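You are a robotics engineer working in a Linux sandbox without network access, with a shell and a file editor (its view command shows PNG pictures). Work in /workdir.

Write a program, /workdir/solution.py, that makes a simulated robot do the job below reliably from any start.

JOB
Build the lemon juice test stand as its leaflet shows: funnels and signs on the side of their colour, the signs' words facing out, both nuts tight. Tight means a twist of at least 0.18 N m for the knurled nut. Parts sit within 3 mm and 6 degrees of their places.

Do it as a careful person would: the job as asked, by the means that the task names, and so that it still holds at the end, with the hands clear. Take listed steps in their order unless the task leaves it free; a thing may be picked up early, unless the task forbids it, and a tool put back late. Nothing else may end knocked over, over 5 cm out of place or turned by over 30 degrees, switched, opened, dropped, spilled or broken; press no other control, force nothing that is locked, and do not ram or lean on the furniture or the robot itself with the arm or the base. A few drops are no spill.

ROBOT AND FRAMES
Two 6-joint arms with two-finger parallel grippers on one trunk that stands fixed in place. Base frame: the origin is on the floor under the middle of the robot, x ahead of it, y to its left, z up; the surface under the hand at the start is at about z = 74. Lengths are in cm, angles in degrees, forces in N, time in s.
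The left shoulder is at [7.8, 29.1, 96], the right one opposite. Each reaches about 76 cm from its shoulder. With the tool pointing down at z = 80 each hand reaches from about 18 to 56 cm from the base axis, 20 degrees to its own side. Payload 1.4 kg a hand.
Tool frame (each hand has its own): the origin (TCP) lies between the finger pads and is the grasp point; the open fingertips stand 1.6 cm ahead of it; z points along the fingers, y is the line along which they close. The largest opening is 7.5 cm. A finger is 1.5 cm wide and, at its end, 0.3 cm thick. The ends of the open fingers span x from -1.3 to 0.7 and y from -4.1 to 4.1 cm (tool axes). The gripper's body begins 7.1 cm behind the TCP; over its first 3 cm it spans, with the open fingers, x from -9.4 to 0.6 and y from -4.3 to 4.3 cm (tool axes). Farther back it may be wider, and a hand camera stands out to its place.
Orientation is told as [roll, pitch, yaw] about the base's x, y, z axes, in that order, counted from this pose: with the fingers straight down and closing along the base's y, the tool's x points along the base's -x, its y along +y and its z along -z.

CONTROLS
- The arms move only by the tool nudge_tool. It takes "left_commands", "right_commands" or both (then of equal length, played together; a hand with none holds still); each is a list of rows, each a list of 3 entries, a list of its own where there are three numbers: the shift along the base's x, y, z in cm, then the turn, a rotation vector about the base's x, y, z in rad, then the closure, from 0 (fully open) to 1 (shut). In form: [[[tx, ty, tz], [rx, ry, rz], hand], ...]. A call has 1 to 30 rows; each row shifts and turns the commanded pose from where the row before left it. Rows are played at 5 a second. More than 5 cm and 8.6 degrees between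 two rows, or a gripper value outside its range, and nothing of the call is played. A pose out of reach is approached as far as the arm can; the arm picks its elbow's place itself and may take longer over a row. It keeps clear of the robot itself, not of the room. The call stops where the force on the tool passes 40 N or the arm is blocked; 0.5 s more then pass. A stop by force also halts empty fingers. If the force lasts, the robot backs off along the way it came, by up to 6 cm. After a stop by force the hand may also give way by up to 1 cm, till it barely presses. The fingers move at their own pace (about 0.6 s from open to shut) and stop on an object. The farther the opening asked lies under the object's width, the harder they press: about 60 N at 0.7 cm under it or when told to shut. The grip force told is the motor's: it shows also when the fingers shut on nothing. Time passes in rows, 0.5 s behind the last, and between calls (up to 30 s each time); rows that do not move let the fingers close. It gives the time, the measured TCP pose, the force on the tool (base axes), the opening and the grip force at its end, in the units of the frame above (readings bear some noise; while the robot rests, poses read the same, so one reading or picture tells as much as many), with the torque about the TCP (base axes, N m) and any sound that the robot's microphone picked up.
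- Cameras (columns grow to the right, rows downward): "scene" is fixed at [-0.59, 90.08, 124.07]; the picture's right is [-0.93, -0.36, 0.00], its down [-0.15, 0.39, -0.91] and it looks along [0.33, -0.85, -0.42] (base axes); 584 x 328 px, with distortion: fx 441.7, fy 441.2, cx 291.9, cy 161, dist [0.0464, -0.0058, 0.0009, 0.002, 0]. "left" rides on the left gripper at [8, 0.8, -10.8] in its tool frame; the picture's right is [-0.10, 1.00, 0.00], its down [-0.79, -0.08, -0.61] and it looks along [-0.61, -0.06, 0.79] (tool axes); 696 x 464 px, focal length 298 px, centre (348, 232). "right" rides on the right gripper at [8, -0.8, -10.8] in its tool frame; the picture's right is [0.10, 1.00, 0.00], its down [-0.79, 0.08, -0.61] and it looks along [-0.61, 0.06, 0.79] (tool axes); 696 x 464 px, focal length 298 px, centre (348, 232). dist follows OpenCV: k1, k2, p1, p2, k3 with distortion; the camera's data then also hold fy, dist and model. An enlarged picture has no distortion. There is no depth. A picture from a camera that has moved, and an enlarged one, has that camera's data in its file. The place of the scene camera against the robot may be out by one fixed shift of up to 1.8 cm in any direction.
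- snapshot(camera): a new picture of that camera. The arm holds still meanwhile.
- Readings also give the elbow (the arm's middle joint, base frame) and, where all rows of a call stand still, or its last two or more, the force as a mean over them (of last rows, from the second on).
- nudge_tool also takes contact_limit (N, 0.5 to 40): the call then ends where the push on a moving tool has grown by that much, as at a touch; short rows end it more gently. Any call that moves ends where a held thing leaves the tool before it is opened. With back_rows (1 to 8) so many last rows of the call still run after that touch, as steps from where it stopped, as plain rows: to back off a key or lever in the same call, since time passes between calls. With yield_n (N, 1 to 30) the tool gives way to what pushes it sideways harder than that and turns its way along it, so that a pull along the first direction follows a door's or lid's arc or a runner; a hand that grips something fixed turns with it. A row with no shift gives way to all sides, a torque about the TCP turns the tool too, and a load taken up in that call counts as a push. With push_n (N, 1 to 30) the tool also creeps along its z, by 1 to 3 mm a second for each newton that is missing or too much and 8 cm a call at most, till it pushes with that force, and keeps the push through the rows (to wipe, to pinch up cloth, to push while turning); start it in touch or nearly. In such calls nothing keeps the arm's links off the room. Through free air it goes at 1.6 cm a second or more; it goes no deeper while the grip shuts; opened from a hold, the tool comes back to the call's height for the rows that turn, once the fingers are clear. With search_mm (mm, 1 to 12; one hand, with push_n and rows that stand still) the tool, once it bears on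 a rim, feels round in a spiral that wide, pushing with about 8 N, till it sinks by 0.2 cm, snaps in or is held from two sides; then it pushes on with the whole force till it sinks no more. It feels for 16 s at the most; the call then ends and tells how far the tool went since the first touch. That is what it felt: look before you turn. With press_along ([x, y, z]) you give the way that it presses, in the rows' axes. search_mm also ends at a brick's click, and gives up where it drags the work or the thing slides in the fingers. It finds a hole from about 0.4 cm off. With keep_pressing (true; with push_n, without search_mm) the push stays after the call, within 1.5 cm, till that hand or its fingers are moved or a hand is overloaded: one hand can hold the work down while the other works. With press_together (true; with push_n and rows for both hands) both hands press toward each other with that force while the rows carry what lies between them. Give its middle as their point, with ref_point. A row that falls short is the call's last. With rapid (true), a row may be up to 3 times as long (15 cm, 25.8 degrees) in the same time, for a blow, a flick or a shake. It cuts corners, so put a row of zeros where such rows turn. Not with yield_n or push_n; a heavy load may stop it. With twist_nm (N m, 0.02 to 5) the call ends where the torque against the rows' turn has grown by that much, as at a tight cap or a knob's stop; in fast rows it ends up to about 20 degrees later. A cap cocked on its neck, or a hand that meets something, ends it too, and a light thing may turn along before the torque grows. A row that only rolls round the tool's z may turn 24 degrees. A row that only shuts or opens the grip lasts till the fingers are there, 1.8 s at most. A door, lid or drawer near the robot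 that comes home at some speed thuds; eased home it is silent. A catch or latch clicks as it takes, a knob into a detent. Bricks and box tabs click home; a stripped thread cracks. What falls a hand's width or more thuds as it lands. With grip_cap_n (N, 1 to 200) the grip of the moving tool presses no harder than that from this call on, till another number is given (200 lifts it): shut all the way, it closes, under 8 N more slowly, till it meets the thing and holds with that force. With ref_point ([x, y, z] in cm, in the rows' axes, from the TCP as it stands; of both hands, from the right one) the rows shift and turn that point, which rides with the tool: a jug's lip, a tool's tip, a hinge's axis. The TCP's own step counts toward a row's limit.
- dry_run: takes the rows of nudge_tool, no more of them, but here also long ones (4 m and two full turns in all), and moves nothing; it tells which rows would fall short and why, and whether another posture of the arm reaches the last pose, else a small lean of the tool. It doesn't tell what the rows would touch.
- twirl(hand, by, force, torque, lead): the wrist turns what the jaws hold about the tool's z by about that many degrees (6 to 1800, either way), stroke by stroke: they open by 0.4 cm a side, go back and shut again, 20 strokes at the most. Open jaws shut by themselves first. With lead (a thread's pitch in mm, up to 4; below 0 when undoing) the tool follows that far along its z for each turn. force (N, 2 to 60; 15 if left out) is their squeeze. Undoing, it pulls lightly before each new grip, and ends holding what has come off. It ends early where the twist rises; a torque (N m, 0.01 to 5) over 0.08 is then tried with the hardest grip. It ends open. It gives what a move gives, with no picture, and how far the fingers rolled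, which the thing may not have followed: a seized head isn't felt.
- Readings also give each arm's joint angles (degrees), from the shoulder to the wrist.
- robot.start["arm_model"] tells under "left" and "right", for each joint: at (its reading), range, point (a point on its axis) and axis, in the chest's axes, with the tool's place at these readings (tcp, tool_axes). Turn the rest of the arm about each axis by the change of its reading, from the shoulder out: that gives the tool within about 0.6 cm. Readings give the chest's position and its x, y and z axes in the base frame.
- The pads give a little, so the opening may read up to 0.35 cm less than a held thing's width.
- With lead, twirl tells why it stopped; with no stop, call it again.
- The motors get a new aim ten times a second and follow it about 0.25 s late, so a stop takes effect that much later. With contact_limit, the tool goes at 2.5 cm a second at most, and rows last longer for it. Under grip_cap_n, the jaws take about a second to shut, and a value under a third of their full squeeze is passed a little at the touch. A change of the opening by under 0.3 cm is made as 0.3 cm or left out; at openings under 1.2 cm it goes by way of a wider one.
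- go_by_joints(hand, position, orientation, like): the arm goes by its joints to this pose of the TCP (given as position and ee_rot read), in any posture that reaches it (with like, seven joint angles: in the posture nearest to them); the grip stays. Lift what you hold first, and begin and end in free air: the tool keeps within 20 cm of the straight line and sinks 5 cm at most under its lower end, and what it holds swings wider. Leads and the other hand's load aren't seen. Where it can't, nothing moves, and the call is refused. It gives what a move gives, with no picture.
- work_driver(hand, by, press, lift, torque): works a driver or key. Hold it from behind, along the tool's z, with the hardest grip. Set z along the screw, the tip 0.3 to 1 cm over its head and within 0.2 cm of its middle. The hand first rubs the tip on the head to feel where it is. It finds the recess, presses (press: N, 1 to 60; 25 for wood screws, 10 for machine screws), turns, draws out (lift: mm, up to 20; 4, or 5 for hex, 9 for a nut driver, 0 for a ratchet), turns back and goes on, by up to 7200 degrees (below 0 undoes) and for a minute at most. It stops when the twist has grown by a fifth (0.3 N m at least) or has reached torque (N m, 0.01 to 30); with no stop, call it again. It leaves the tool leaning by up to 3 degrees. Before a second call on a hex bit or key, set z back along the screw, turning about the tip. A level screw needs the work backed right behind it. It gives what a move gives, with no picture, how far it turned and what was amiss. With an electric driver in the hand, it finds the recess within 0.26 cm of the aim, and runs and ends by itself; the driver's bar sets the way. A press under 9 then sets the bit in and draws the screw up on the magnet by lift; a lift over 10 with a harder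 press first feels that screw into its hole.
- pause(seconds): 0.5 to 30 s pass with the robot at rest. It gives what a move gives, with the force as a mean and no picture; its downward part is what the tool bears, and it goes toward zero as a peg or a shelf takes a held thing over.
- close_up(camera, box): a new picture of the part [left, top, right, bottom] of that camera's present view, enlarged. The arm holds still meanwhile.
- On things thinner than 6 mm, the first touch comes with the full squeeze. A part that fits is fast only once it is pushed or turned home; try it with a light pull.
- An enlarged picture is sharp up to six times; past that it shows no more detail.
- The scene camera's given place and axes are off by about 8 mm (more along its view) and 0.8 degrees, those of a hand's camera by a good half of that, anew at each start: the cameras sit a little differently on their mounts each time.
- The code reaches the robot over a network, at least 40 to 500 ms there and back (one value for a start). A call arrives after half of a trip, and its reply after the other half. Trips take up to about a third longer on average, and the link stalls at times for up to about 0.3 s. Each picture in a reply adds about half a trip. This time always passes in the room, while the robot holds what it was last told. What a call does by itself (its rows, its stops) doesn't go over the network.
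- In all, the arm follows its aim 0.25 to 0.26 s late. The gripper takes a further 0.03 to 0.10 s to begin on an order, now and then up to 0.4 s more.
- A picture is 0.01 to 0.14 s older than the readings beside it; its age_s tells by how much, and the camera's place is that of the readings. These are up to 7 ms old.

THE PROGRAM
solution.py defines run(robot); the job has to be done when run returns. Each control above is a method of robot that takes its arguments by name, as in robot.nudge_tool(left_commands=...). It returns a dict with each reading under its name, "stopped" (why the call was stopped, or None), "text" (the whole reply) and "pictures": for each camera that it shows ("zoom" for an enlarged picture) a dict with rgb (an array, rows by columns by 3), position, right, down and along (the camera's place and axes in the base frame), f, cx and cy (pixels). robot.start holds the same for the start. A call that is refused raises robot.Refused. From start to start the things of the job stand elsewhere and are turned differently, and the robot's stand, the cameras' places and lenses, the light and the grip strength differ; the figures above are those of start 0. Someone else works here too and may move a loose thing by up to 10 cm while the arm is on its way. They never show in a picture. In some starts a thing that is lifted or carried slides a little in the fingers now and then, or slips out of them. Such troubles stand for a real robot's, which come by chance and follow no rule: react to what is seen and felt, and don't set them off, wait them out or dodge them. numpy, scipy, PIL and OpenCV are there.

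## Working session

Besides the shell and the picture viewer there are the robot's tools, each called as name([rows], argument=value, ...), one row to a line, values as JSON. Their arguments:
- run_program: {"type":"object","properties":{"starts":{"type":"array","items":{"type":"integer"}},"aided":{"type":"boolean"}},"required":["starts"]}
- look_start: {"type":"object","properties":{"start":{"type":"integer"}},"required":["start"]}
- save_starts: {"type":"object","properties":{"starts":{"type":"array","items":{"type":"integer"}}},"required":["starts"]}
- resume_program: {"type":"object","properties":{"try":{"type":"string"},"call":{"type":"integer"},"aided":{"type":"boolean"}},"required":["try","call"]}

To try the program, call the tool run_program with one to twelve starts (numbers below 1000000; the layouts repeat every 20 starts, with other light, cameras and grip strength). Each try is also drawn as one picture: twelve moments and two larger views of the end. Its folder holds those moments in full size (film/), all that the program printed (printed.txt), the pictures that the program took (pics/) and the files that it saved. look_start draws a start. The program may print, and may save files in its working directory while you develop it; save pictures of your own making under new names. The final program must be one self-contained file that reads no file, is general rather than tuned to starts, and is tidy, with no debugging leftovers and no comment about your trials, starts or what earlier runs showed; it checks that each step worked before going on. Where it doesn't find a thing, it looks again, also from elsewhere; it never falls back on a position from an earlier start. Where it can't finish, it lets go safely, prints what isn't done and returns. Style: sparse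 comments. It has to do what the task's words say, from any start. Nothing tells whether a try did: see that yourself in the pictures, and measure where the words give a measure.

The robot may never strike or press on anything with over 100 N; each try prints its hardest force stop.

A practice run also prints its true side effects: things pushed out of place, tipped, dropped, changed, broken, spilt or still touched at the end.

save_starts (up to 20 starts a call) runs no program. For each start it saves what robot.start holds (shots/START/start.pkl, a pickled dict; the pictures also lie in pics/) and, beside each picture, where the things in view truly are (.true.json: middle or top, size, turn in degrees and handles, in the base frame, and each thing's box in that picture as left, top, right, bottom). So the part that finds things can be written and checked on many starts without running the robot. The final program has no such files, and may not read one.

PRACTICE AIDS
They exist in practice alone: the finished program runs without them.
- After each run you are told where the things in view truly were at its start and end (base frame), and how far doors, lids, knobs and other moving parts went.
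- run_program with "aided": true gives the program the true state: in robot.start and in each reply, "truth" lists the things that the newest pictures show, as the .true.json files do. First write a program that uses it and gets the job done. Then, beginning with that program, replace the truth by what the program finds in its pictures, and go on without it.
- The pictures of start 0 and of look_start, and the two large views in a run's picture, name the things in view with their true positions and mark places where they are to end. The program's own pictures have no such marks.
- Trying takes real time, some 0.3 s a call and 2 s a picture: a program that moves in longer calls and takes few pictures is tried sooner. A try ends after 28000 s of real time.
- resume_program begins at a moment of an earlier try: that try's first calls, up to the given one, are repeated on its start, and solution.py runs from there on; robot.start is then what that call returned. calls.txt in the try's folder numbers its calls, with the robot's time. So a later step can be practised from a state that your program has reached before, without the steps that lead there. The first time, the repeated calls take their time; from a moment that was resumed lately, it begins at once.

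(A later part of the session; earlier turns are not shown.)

run_program(starts=[3,11], aided=true)

```text
start 3: the program ran to its end; ended at 0 s after 0 calls; force stops 0; side effects: none; picture: runs/034_start3/film.png
truly, at the start (base frame, cm): marble slab middle [58.3, -2.9, 75.1], turned -76.0 degrees; funnel bridge middle [38.9, -14.5, 74.6], turned -91.0 degrees; square post middle [62.1, 32.5, 81.4], turned -74.0 degrees; test glass middle [36.4, 6.2, 77.8], turned 34.0 degrees; blue sign middle [58.7, 23.2, 77.7], turned -74.0 degrees; blue funnel middle [63.3, -38.7, 76.7], turned -70.0 degrees; pip sieve middle [48.3, -27.5, 75.6], turned -89.0 degrees; reamer cone middle [38.7, -35.2, 76.7], turned -153.0 degrees; square post middle [64.1, 25.5, 81.4], turned -74.0 degrees; test glass middle [43.0, 16.4, 77.8], turned 123.0 degrees; red sign middle [56.3, 31.7, 77.7], turned -74.0 degrees; red funnel middle [60.0, -25.2, 76.7], turned -87.0 degrees; pip sieve middle [49.4, -47.3, 75.6], turned 26.0 degrees; reamer cone middle [35.6, -44.3, 76.7], turned 27.0 degrees; knurled nut middle [46.4, 27.3, 74.8], turned 107.0 degrees; knurled nut middle [36.8, 34.8, 74.8], turned -94.0 degrees
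truly, at the end (base frame, cm): marble slab middle [58.3, -2.9, 75.1], turned -76.0 degrees; funnel bridge middle [38.9, -14.5, 74.6], turned -91.0 degrees; square post middle [62.1, 32.5, 81.4], turned -74.0 degrees; test glass middle [36.4, 6.2, 77.8], turned 34.0 degrees; blue sign middle [58.7, 23.2, 77.7], turned -74.0 degrees; blue funnel middle [63.3, -38.7, 76.7], turned -70.0 degrees; pip sieve middle [48.3, -27.5, 75.6], turned -89.0 degrees; reamer cone middle [38.7, -35.2, 76.7], turned -153.0 degrees; square post middle [64.1, 25.5, 81.4], turned -74.0 degrees; test glass middle [43.0, 16.4, 77.8], turned 123.0 degrees; red sign middle [56.3, 31.7, 77.7], turned -74.0 degrees; red funnel middle [60.0, -25.2, 76.7], turned -87.0 degrees; pip sieve middle [49.4, -47.3, 75.6], turned 26.0 degrees; reamer cone middle [35.6, -44.3, 76.7], turned 27.0 degrees; knurled nut middle [46.4, 27.3, 74.8], turned 107.0 degrees; knurled nut middle [36.8, 34.8, 74.8], turned -94.0 degrees
e, z) @ pointing(0, tilt))], 3)) for arm in room.arms})
    ~~~~^^^^^^^^^^^^^^^^^^^^^^^^^^^^^^^^^^^^^^^^^^^^^^^^^^^^^^^^^^^^^^^^^^^^^^^^^^^^^^^^^^^^^^^^^^^^^^^^^^^^^^^^^^^^^^^^^^^^^^
  File "solution.py", line 414, in send
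    steps = step_to(tools[:, :-1], tools[:, 1:])
  File "solution.py", line 72, in step_to
    spin = Rotation.from_matrix(B[..., :3, :3] @ np.swapaxes(A[..., :3, :3], -1, -2))
  File "scipy/spatial/transform/_rotation.pyx", line 1128, in scipy.spatial.transform._rotation.Rotation.from_matrix
ValueError: Expected `matrix` to have shape (3, 3) or (N, 3, 3), got (2, 12, 3, 3)

start 11: the program ran to its end; ended at 0 s after 0 calls; force stops 0; side effects: none; picture: runs/034_start11/film.png
truly, at the start (base frame, cm): marble slab middle [58.0, -1.2, 75.1], turned 80.0 degrees; funnel bridge middle [41.0, 0.0, 74.6], turned -95.0 degrees; square post middle [61.7, 33.3, 81.4], turned -93.0 degrees; test glass middle [30.5, -6.9, 77.8], turned -15.0 degrees; blue sign middle [55.5, 25.6, 77.7], turned -93.0 degrees; blue funnel middle [71.3, -45.9, 76.7], turned 121.0 degrees; pip sieve middle [50.5, -24.3, 75.6], turned -109.0 degrees; reamer cone middle [31.7, -15.3, 76.7], turned -78.0 degrees; square post middle [61.3, 26.1, 81.4], turned -93.0 degrees; test glass middle [76.3, 28.4, 77.8], turned -35.0 degrees; red sign middle [55.9, 34.4, 77.7], turned -93.0 degrees; red funnel middle [65.0, -30.8, 76.7], turned 86.0 degrees; pip sieve middle [45.6, -47.4, 75.6], turned 3.0 degrees; reamer cone middle [37.8, -30.0, 76.7], turned 153.0 degrees; knurled nut middle [41.1, 17.7, 74.8], turned -1.0 degrees; knurled nut middle [39.2, 35.1, 74.8], turned 98.0 degrees
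truly, at the end (base frame, cm): marble slab middle [58.0, -1.2, 75.1], turned 80.0 degrees; funnel bridge middle [41.0, 0.0, 74.6], turned -95.0 degrees; square post middle [61.7, 33.3, 81.4], turned -93.0 degrees; test glass middle [30.5, -6.9, 77.8], turned -15.0 degrees; blue sign middle [55.5, 25.6, 77.7], turned -93.0 degrees; blue funnel middle [71.3, -45.9, 76.7], turned 121.0 degrees; pip sieve middle [50.5, -24.3, 75.6], turned -109.0 degrees; reamer cone middle [31.7, -15.3, 76.7], turned -78.0 degrees; square post middle [61.3, 26.1, 81.4], turned -93.0 degrees; test glass middle [76.3, 28.4, 77.8], turned -35.0 degrees; red sign middle [55.9, 34.4, 77.7], turned -93.0 degrees; red funnel middle [65.0, -30.8, 76.7], turned 86.0 degrees; pip sieve middle [45.6, -47.4, 75.6], turned 3.0 degrees; reamer cone middle [37.8, -30.0, 76.7], turned 153.0 degrees; knurled nut middle [41.1, 17.7, 74.8], turned -1.0 degrees; knurled nut middle [39.2, 35.1, 74.8], turned 98.0 degrees
e, z) @ pointing(0, tilt))], 3)) for arm in room.arms})
    ~~~~^^^^^^^^^^^^^^^^^^^^^^^^^^^^^^^^^^^^^^^^^^^^^^^^^^^^^^^^^^^^^^^^^^^^^^^^^^^^^^^^^^^^^^^^^^^^^^^^^^^^^^^^^^^^^^^^^^^^^^
  File "solution.py", line 414, in send
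    steps = step_to(tools[:, :-1], tools[:, 1:])
  File "solution.py", line 72, in step_to
    spin = Rotation.from_matrix(B[..., :3, :3] @ np.swapaxes(A[..., :3, :3], -1, -2))
  File "scipy/spatial/transform/_rotation.pyx", line 1128, in scipy.spatial.transform._rotation.Rotation.from_matrix
ValueError: Expected `matrix` to have shape (3, 3) or (N, 3, 3), got (2, 12, 3, 3)
```

```bash
cd /workdir; cut -c1-200 runs/034_start3/say.txt | sed -n 3,95p | grep -v "cand"
```

```text
    else: _run(r)
          ~~~~^^^
  File "solution.py", line 1932, in run
    survey(room)
    ~~~~~~^^^^^^
  File "solution.py", line 1513, in survey
    slab, views = calibrate_on_slab(room)
                  ~~~~~~~~~~~~~~~~~^^^^^^
  File "solution.py", line 1468, in calibrate_on_slab
    for view in look_from(room, *place):
                ~~~~~~~~~^^^^^^^^^^^^^^
  File "solution.py", line 1453, in look_from
    send({arm: arm.with_lead(arm.timed([arm.joints(shift(x, y * arm.side, z) @ pointing(0, tilt))], 3)) for arm in room.arms})
    ~~~~^^^^^^^^^^^^^^^^^^^^^^^^^^^^^^^^^^^^^^^^^^^^^^^^^^^^^^^^^^^^^^^^^^^^^^^^^^^^^^^^^^^^^^^^^^^^^^^^^^^^^^^^^^^^^^^^^^^^^^
  File "solution.py", line 414, in send
    steps = step_to(tools[:, :-1], tools[:, 1:])
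  File "solution.py", line 72, in step_to
    spin = Rotation.from_matrix(B[..., :3, :3] @ np.swapaxes(A[..., :3, :3], -1, -2))
  File "scipy/spatial/transform/_rotation.pyx", line 1128, in scipy.spatial.transform._rotation.Rotation.from_matrix
ValueError: Expected `matrix` to have shape (3, 3) or (N, 3, 3), got (2, 12, 3, 3)
```

```bash
cd /workdir && wc -l src/*.py dev/*.py && cat src/a_geom.py src/b_arm.py
```

```text
   142 src/a_geom.py
   291 src/b_arm.py
   187 src/c_shapes.py
   173 src/d_vision.py
   137 src/e_room.py
   104 src/f_calib.py
   183 src/g_find.py
   228 src/h_plan.py
    77 src/i_survey.py
   302 src/j_hands.py
   112 src/k_job.py
    68 dev/an.py
   115 dev/base.py
    20 dev/e1.py
    25 dev/e2.py
    16 dev/e3.py
    29 dev/e4.py
    33 dev/e5.py
    30 dev/e6.py
    35 dev/e7.py
    13 dev/e8.py
     5 dev/ed.py
    17 dev/g1.py
    31 dev/g2.py
    48 dev/g3.py
    14 dev/g4.py
    33 dev/g5.py
   127 dev/lab.py
    30 dev/n1.py
     4 dev/n2.py
     4 dev/n3.py
     4 dev/n4.py
    26 dev/p1.py
    78 dev/rec.py
    26 dev/t1.py
     9 dev/t2.py
    28 dev/t3.py
  2804 total
"""Builds the lemon juice test stand with two soft arms and their hand cameras.

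Lengths are in cm and angles in degrees; poses are 4x4 matrices in the base frame.
"""
import itertools

import cv2
import numpy as np
from scipy import ndimage
from scipy.linalg import eigh
from scipy.optimize import least_squares
from scipy.spatial import ConvexHull
from scipy.spatial.transform import Rotation

TABLE = 74.0
X, Y, Z = 0, 1, 2


class Trouble(Exception):
    """A step did not work out."""


class NoWay(Trouble):
    """A move can't be made; the arm has not stirred."""


class Dropped(Trouble):
    """The part has left the fingers."""


# ---------------------------------------------------------------- geometry

def turn(axis, angle):
    a = np.radians(np.asarray(angle, float))
    T = np.tile(np.eye(4), a.shape + (1, 1))
    i, j = (axis + 1) % 3, (axis + 2) % 3
    T[..., i, i] = T[..., j, j] = np.cos(a)
    T[..., j, i], T[..., i, j] = np.sin(a), -np.sin(a)
    return T


def shift(x=0.0, y=0.0, z=0.0):
    p = np.stack(np.broadcast_arrays(x, y, z), -1)
    T = np.tile(np.eye(4), p.shape[:-1] + (1, 1))
    T[..., :3, 3] = p
    return T


def standing(x, y, z=TABLE, yaw=0.0):
    return shift(x, y, z) @ turn(Z, yaw)


def inv(T):
    return np.linalg.inv(T)


def apply(T, points):
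    return np.asarray(points, float) @ np.swapaxes(T[..., :3, :3], -1, -2) + (
        T[:3, 3] if T.ndim == 2 else T[..., None, :3, 3])


def moved(T, step):
    """T shifted by step[:3] and turned about its own origin by step[3:], in base axes."""
    step = np.asarray(step, float)
    out = np.tile(T, step.shape[:-1] + (1, 1))
    out[..., :3, :3] = Rotation.from_rotvec(np.radians(step[..., 3:])).as_matrix() @ T[:3, :3]
    out[..., :3, 3] += step[..., :3]
    return out


def step_to(A, B):
    spin = Rotation.from_matrix(B[..., :3, :3] @ np.swapaxes(A[..., :3, :3], -1, -2))
    return np.concatenate([B[..., :3, 3] - A[..., :3, 3], np.degrees(spin.as_rotvec())], -1)


def norm(v):
    return np.linalg.norm(v, axis=-1)


def wrap(angle, period=360.0):
    return (angle + period / 2) % period - period / 2


def yaw_of(T):
    return np.degrees(np.arctan2(T[..., 1, 0], T[..., 0, 0]))


def lean_of(T):
    return np.degrees(np.arccos(np.clip(T[..., 2, 2], -1, 1)))


def upright(T):
    return standing(*T[:3, 3], yaw_of(T))


def pointing(heading, tilt):
    """Tool pointing down, its tip swung forward by tilt along the heading."""
    return turn(Z, heading) @ turn(Y, 180 - np.asarray(tilt, float))


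def ring(r, z, n=16, x=0.0, y=0.0):
    a = np.linspace(0, 2 * np.pi, n, endpoint=False)
    return np.stack([x + r * np.cos(a), y + r * np.sin(a), np.full(n, float(z))], 1)


class Solid:
    """A convex body, for hiding things from a camera and for keeping clear of."""

    def __init__(self, corners):
        self.corners = np.asarray(corners, float)
        hull = ConvexHull(self.corners)
        self.planes = np.unique(hull.equations.round(4), axis=0)
        self.middle = self.corners.mean(0)
        self.radius = norm(self.corners - self.middle).max()

    def distance(self, points):
        return (points @ self.planes[:, :3].T + self.planes[:, 3]).max(-1)

    def hides(self, eye, points, slack):
        at_eye = self.planes[:, :3] @ eye + self.planes[:, 3] - slack
        rate = (points - eye) @ self.planes[:, :3].T
        t = -at_eye / np.where(np.abs(rate) < 1e-9, 1e-9, rate)
        enter = np.where(rate < 0, t, 0).max(-1)
        leave = np.where(rate >= 0, t, 1).min(-1)
        return enter < np.minimum(leave, 1)

    def skin(self, spacing):
        low, high = self.corners.min(0), self.corners.max(0)
        axes = [np.linspace(a, b, int((b - a) / spacing) + 2) for a, b in zip(low, high)]
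        grid = np.stack(np.meshgrid(*axes), -1).reshape(-1, 3)
        d = self.distance(grid)
        return np.concatenate([grid[(d < 1e-3) & (d > -0.6 * spacing)], self.corners])


def block(xs, ys, zs):
    return Solid(list(itertools.product(xs, ys, zs)))


def drum(*profile):
    return Solid(np.concatenate([ring(r, z) for r, z in profile]))


# ---------------------------------------------------------------- the arms

JOINT_LOW = np.array([-140, -85, 5, -87, -87, -117.0])
JOINT_HIGH = np.array([140, 115, 172, 87, 87, 117.0])
UPPER_ARM, FOREARM, FOREARM_BEND = 26.4, np.hypot(6, 24.5), np.degrees(np.arctan2(6, 24.5))
WRIST_TO_TCP = shift(4.4, 0, 16.63)
FULL_OPENING = 7.5
FRICTION = np.array([0.65, 0.5, 1.06, 1.15, 1.25, 1.0])
SWING_PLAY, GEAR_GIVE = 0.18, 0.06
STIFFNESS = np.array([80, 80, 80, 10, 10, 10.0])
PULSE_SLOPE = 1.8


def chain(side, q):
    """Frames of the elbow, the pitch joint, the wrist and the tool."""
    q = np.moveaxis(np.asarray(q, float), -1, 0)
    elbow = shift(6, 30 * side, 96) @ turn(Z, q[0]) @ shift(2) @ turn(Y, q[1]) @ shift(z=UPPER_ARM)
    pitch = elbow @ turn(Y, q[2]) @ shift(-6, 0, 24.5)
    wrist = pitch @ turn(Y, q[3]) @ shift(z=7.4) @ turn(X, q[4])
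    return elbow, pitch, wrist, wrist @ turn(Z, q[5]) @ WRIST_TO_TCP


def forward(side, q):
    return chain(side, q)[-1]


def inverse(side, T):
    """Joint angles for a tool pose; NaN where it is out of reach."""
    w = (T @ inv(WRIST_TO_TCP))[..., :3, 3] - [6, 30 * side, 96]
    swing = np.degrees(np.arctan2(w[..., 1], w[..., 0]))
    M = turn(Z, -swing) @ T
    pitch = np.degrees(np.arctan2(M[..., 0, 2], M[..., 2, 2])) % 360
    lean = np.degrees(np.arcsin(np.clip(-M[..., 1, 2], -1, 1)))
    roll = yaw_of(turn(X, -lean) @ turn(Y, -pitch) @ M)
    x = np.hypot(w[..., 0], w[..., 1]) - 2 - 7.4 * np.sin(np.radians(pitch))
    z = w[..., 2] - 7.4 * np.cos(np.radians(pitch))
    c = (x * x + z * z - UPPER_ARM ** 2 - FOREARM ** 2) / (2 * UPPER_ARM * FOREARM)
    e = np.arccos(np.where(np.abs(c) <= 1, c, np.nan))
    shoulder = np.degrees(np.arctan2(x, z) - np.arctan2(FOREARM * np.sin(e), UPPER_ARM + FOREARM * np.cos(e)))
    elbow = np.degrees(e) + FOREARM_BEND
    return np.stack([swing, shoulder, elbow, pitch - shoulder - elbow, lean, roll], -1)


def jacobian(side, q, point=np.eye(4)):
    return step_to(forward(side, q) @ point, forward(side, q + 0.01 * np.eye(6)) @ point).T / 0.01


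def leeway(q):
    """Degrees left to the nearest joint limit, or to the stretched elbow."""
    room = np.minimum(q - JOINT_LOW, JOINT_HIGH - q).min(-1)
    return np.nan_to_num(np.minimum(room, (q[..., 2] - FOREARM_BEND - 6) / 2), nan=-99.0)


def loading(q):
    """Friction and sag of each joint as angles; both grow with the weight that it bears."""
    a = np.radians(np.cumsum(q[1:4]))
    wrist = (0.089 + 0.067 * np.cos(np.radians(q[4]))) * np.sin(a[2])
    elbow = wrist + 0.55 * np.sin(a[1] - 0.24)
    shoulder = elbow + 0.9 * np.sin(a[0])
    return FRICTION + [0, 1.25 * abs(shoulder), 0, 4 * abs(wrist), 0, 0], np.array([0, -0.35 * shoulder, -0.3 * elbow, 0, 0, 0])


def paces(count, ramp=5):
    """Steps, as shares of the top speed, that ease in and out."""
    k = np.arange(count) + 0.5
    return np.minimum(1, np.minimum(k, count - k) / ramp)


class Arm:
    """One arm: its readings, its calibration and moves that allow for the joints' friction."""

    def __init__(self, robot, name):
        self.robot, self.name = robot, name
        self.side = s = 1 if name == "left" else -1
        self.mount = shift(8.0, 0.77 * s, -10.77)
        axes = [[-0.0972 * s, 0.9953, -0.001], [-0.7866, -0.077 * s, -0.6126], [-0.6098, -0.0596 * s, 0.7903]]
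        self.mount[:3, :3] = Rotation.from_matrix(np.transpose(axes)).as_matrix()
        self.errors = np.zeros(15)
        self.gain, self.bias = np.ones(6), np.zeros(6)
        self.threshold = np.full((2, 6), 1.35)
        self.load = self.grasp = self.mate = None
        self.read(robot.start, None)
        self.opening = FULL_OPENING

    def pose_read(self):
        T = shift(*self.reading[0])
        T[:3, :3] = Rotation.from_euler("xyz", self.reading[1], degrees=True).as_matrix()
        return T @ turn(Y, 180)

    def read(self, reply, command):
        """Joint angles, sharpened by the finer reading of the tool's place and freed of the gears' play."""
        j, s = reply[self.name + "_joint angles"], -self.side
        q = np.array([s * j[0], j[1], j[3], j[4], s * (j[5] - 90), s * j[6]])
        self.reading = reply[self.name + "_position"], reply[self.name + "_ee_rot"]
        weight = 1 / np.array([0.012] * 3 + [0.04] * 3)
        A = np.vstack([jacobian(self.side, q) * weight[:, None], np.eye(6) / 0.035])
        b = np.r_[step_to(forward(self.side, q), self.pose_read()) * weight, np.zeros(6)]
        q = q + np.linalg.lstsq(A, b, rcond=None)[0]
        self.command = q if command is None else command
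        strain = self.command - q - loading(q)[1]
        self.q = q - np.r_[np.clip(2 * strain[0], -SWING_PLAY, SWING_PLAY), GEAR_GIVE * strain[1:]]
        self.width = reply[self.name + "_grip_width"]

    def tool_at(self, q, errors=None):
        """errors: six joint offsets, the shift of the arm's foot, six for the camera's mount."""
        errors = self.errors if errors is None else errors
        return shift(*errors[6:9]) @ forward(self.side, q + errors[:6])

    def camera_mount(self, errors=None):
        return moved(self.mount, (self.errors if errors is None else errors)[9:])

    def joints(self, T):
        return inverse(self.side, shift(*-self.errors[6:9]) @ T) - self.errors[:6]

    @property
    def friction(self):
        return self.gain * loading(self.q)[0]

    @property
    def sag(self):
        return self.bias + loading(self.q)[1]

    @property
    def rest(self):
        """A command that strains nothing but keeps the swing joint's play taken up."""
        return self.q + self.sag + np.eye(6)[0] * np.copysign(0.65 * self.friction[0], self.command[0] - self.q[0])

    @property
    def tool(self):
        return self.tool_at(self.q)

    def rows(self, commands):
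        commands = np.vstack([self.command, commands])
        commands[1:] = np.clip(commands[1:], JOINT_LOW, JOINT_HIGH)
        commands[1:, 2] = np.maximum(commands[1:, 2], FOREARM_BEND + 2)
        T = forward(self.side, commands)
        self.command = commands[-1]
        closure = float(np.clip(1 - self.opening / FULL_OPENING, 0, 1))
        return [[d[:3].tolist(), np.radians(d[3:]).tolist(), closure] for d in step_to(T[:-1], T[1:])]

    def send(self, commands, **options):
        return send({self: commands}, **options)

    def with_lead(self, path):
        """Commands that run ahead of each joint by as much as its friction holds it back."""
        commands, last, way = [], self.q.copy(), np.zeros(6)
        lead = self.command - self.q
        way[0] = np.copysign(0.65, lead[0])
        for q in path:
            going = np.abs(q - last) > 0.12
            way = np.where(going, np.sign(q - last), way)
            last = np.where(going, q, last)
            friction, sag = loading(q)
            lead = lead + np.clip(self.bias + sag + way * self.gain * friction - lead, -1.6, 1.6)
            commands.append(q + lead)
        self.way = way
        return np.array(commands)

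    def learn(self, travelled):
        clear = np.abs(travelled) > 0.6
        miss = np.clip(self.command - self.q - self.way * self.friction - self.sag, -0.4, 0.4) * clear
        self.bias[1:] = np.clip(self.bias + 0.15 * miss, -0.4, 0.4)[1:]
        self.gain = np.clip(self.gain + 0.15 * miss * self.way, 0.6, 1.5)

    def timed(self, corners, speed):
        """Rows along a joint path, easing in and out; speed is the top step in cm a row."""
        corners = np.vstack([self.q, corners])
        fine = np.concatenate([np.linspace(a, b, 6)[1:] for a, b in zip(corners[:-1], corners[1:])])
        fine = np.vstack([self.q, fine])
        T = forward(self.side, fine)
        d = step_to(T[:-1], T[1:])
        length = np.maximum.reduce([norm(d[:, :3]), 0.65 * norm(d[:, 3:]), 0.5 * np.abs(np.diff(fine, axis=0)).max(1)])
        s = np.r_[0, np.cumsum(length + 1e-6)]
        calls = int(s[-1] / (25 * speed)) + 1
        count = next(n for n in range(4, 31) if paces(n).sum() * speed * calls >= s[-1])
        t = np.cumsum(np.tile(paces(count), calls))
        t *= s[-1] / t[-1]
        return np.stack([np.interp(t, s, fine[:, j]) for j in range(6)], 1)

    def follow(self, corners, speed=3.2, free=True, **options):
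        path = self.timed(corners, speed)
        before = path[max(0, len(path) - 5)] if len(path) > 5 else self.q.copy()
        reply = self.send(self.with_lead(path), **options)
        if free and not reply["stopped"]:
            self.learn(path[-1] - before)
        return reply

    def straight(self, A, B):
        d = step_to(A, B)
        n = int(max(norm(d[:3]), 0.3 * norm(d[3:])) / 1.0) + 1
        return self.joints(moved(A, np.linspace(0, 1, n + 1)[1:, None] * d))

    def line(self, T, speed=1.2, **options):
        path = self.straight(self.tool, T)
        if not np.isfinite(path).all():
            raise NoWay("a pose is out of reach")
        return self.follow(path, speed, **options)

    def pulse(self, step):
        """Jerks each joint of the wrist just hard enough to slip by its small step."""
        way, before = np.sign(step), self.q.copy()
        rest = np.where(way, self.rest + step / 2, self.command)
        which = (way > 0).astype(int), np.arange(6)
        self.send([rest, rest + way * self.threshold[which] * self.friction + PULSE_SLOPE * step, rest])
        made = way * (self.q - before)
        short = np.clip(PULSE_SLOPE * (np.abs(step) - made), -0.5, 0.5) + 0.1 * (made < 0.02)
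        self.threshold[which] = np.clip(self.threshold[which] + 0.45 * short * np.abs(way), 0.6, 2.4)

    def steps_to(self, goal, point, tolerance, radius):
        """Steps of the shoulder and the wrist that bring a point riding with the tool to the goal."""
        weight = 1 / np.array([tolerance, tolerance, 0.01, 2.0, 2.0, min(3.0, np.degrees(tolerance / radius))])
        J = jacobian(self.side, self.q, point) * weight[:, None]
        miss = step_to(self.tool @ point, goal) * weight
        options = []
        for wrist in itertools.product((0, 1), repeat=3):
            A = J * (0, 1, 0, *wrist)
            step = np.linalg.solve(A.T @ A + 0.01 * np.eye(6), A.T @ miss)
            options.append((norm(miss - A @ step) ** 2 + 1.0 * sum(wrist), step))
        return min(options, key=lambda option: option[0])[1]

    def trim(self, goal, point, tolerance=0.035, tries=7, radius=3.0):
        """Sets the wrist so that the shoulder alone would bring the point to the goal."""
        self.relax()
        for _ in range(tries):
            step = self.steps_to(goal, point, tolerance, radius) * [0, 0, 0, 1, 1, 1]
            if not step.any():
                break
            self.pulse(np.clip(step, -0.9, 0.9))
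        say('     trim', _, step_to(self.tool @ point, goal)) #dev

    def sink(self, depth, point):
        """Lowers by the shoulder alone; with the other joints at rest, friction can't bend the path."""
        angle = -depth / jacobian(self.side, self.q, point)[2, 1]
        lead = self.q[1] + self.sag[1] + np.sign(angle) * self.friction[1]
        commands = np.tile(self.command, (5, 1))
        commands[:, 1] = lead + angle * np.linspace(0, 1, 5)
        return self.send(commands)

    def bracing(self, force, point, q=None):
        """How far the joints must be commanded past their place for a point of the tool to exert a force."""
        J = jacobian(self.side, self.q if q is None else q, point)
        return np.degrees(np.degrees(J[:3]).T @ force / 100 / STIFFNESS)

    def wiggle(self, force, point, rows=8, strength=1.3):
        """Presses down while the wrist shakes off its friction."""
        push = self.bracing(np.array([0, 0, -force]), point)
        push[1:3] += np.sign(push[1:3]) * self.friction[1:3]
        k = np.arange(rows)[:, None]
        shake = np.hstack([np.zeros((rows, 3)), np.cos(k * np.pi / 2 + np.array([0, 1, 0.5]) * np.pi / 2)])
        fade = np.minimum(1, (rows - 1 - k) / 2)
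        return self.send(self.rest + push * np.minimum(1, (k + 1) / 3) + strength * fade * shake * self.friction)

    def relax(self):
        return self.send([self.rest])

    def reset(self):
        """Commands the pose that the tool has, after the robot has changed the command by itself."""
        place, turned_to = self.reading
        command = inverse(self.side, self.pose_read())
        self.read(self.robot.go_by_joints(hand=self.name, position=place, orientation=turned_to), command)

    def grip(self, opening, force=None):
        self.opening = opening
        return self.send([self.command], **({} if force is None else {"grip_cap_n": force}))


def send(commands, **options):
    """Plays joint commands on one arm or both; a stop leaves each arm commanded where it stands."""
    arms, count = list(commands), max(len(c) for c in commands.values())
    paths = np.array([np.vstack([arm.command, c, np.tile(c[-1], (count - len(c), 1))]) for arm, c in commands.items()])
    tools = forward(1, paths)
    steps = step_to(tools[:, :-1], tools[:, 1:])
    pieces = np.maximum(norm(steps[..., :3]) / 4.7, norm(steps[..., 3:]) / 8.2).max(0).astype(int) + 1
    paths = np.concatenate([np.linspace(paths[:, i], paths[:, i + 1], n + 1, axis=1)[:, 1:] for i, n in enumerate(pieces)], 1)
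    for start in range(0, paths.shape[1], 30):
        rows = {arm.name + "_commands": arm.rows(path[start:start + 30]) for arm, path in zip(arms, paths)}
        reply = arms[0].robot.nudge_tool(**rows, **options)
        for arm in (arms[0], arms[0].mate):
            arm.read(reply, None if reply["stopped"] else arm.command)
        short = "out of reach" in reply["text"]
        if short and not reply["stopped"]:
            say('   REACH', [t for t in reply['text'].split('\n') if 'out of reach' in t]) #dev
            for arm in arms:
                arm.reset()
        for arm in (arms[0], arms[0].mate):
            if arm.load and ("left the tool" in (reply["stopped"] or "") or arm.width < 0.3 * arm.grasp.width):
                raise Dropped(f"the {arm.load[0].name} has slipped out")
        if short or reply["stopped"]:
            break
    return reply
```

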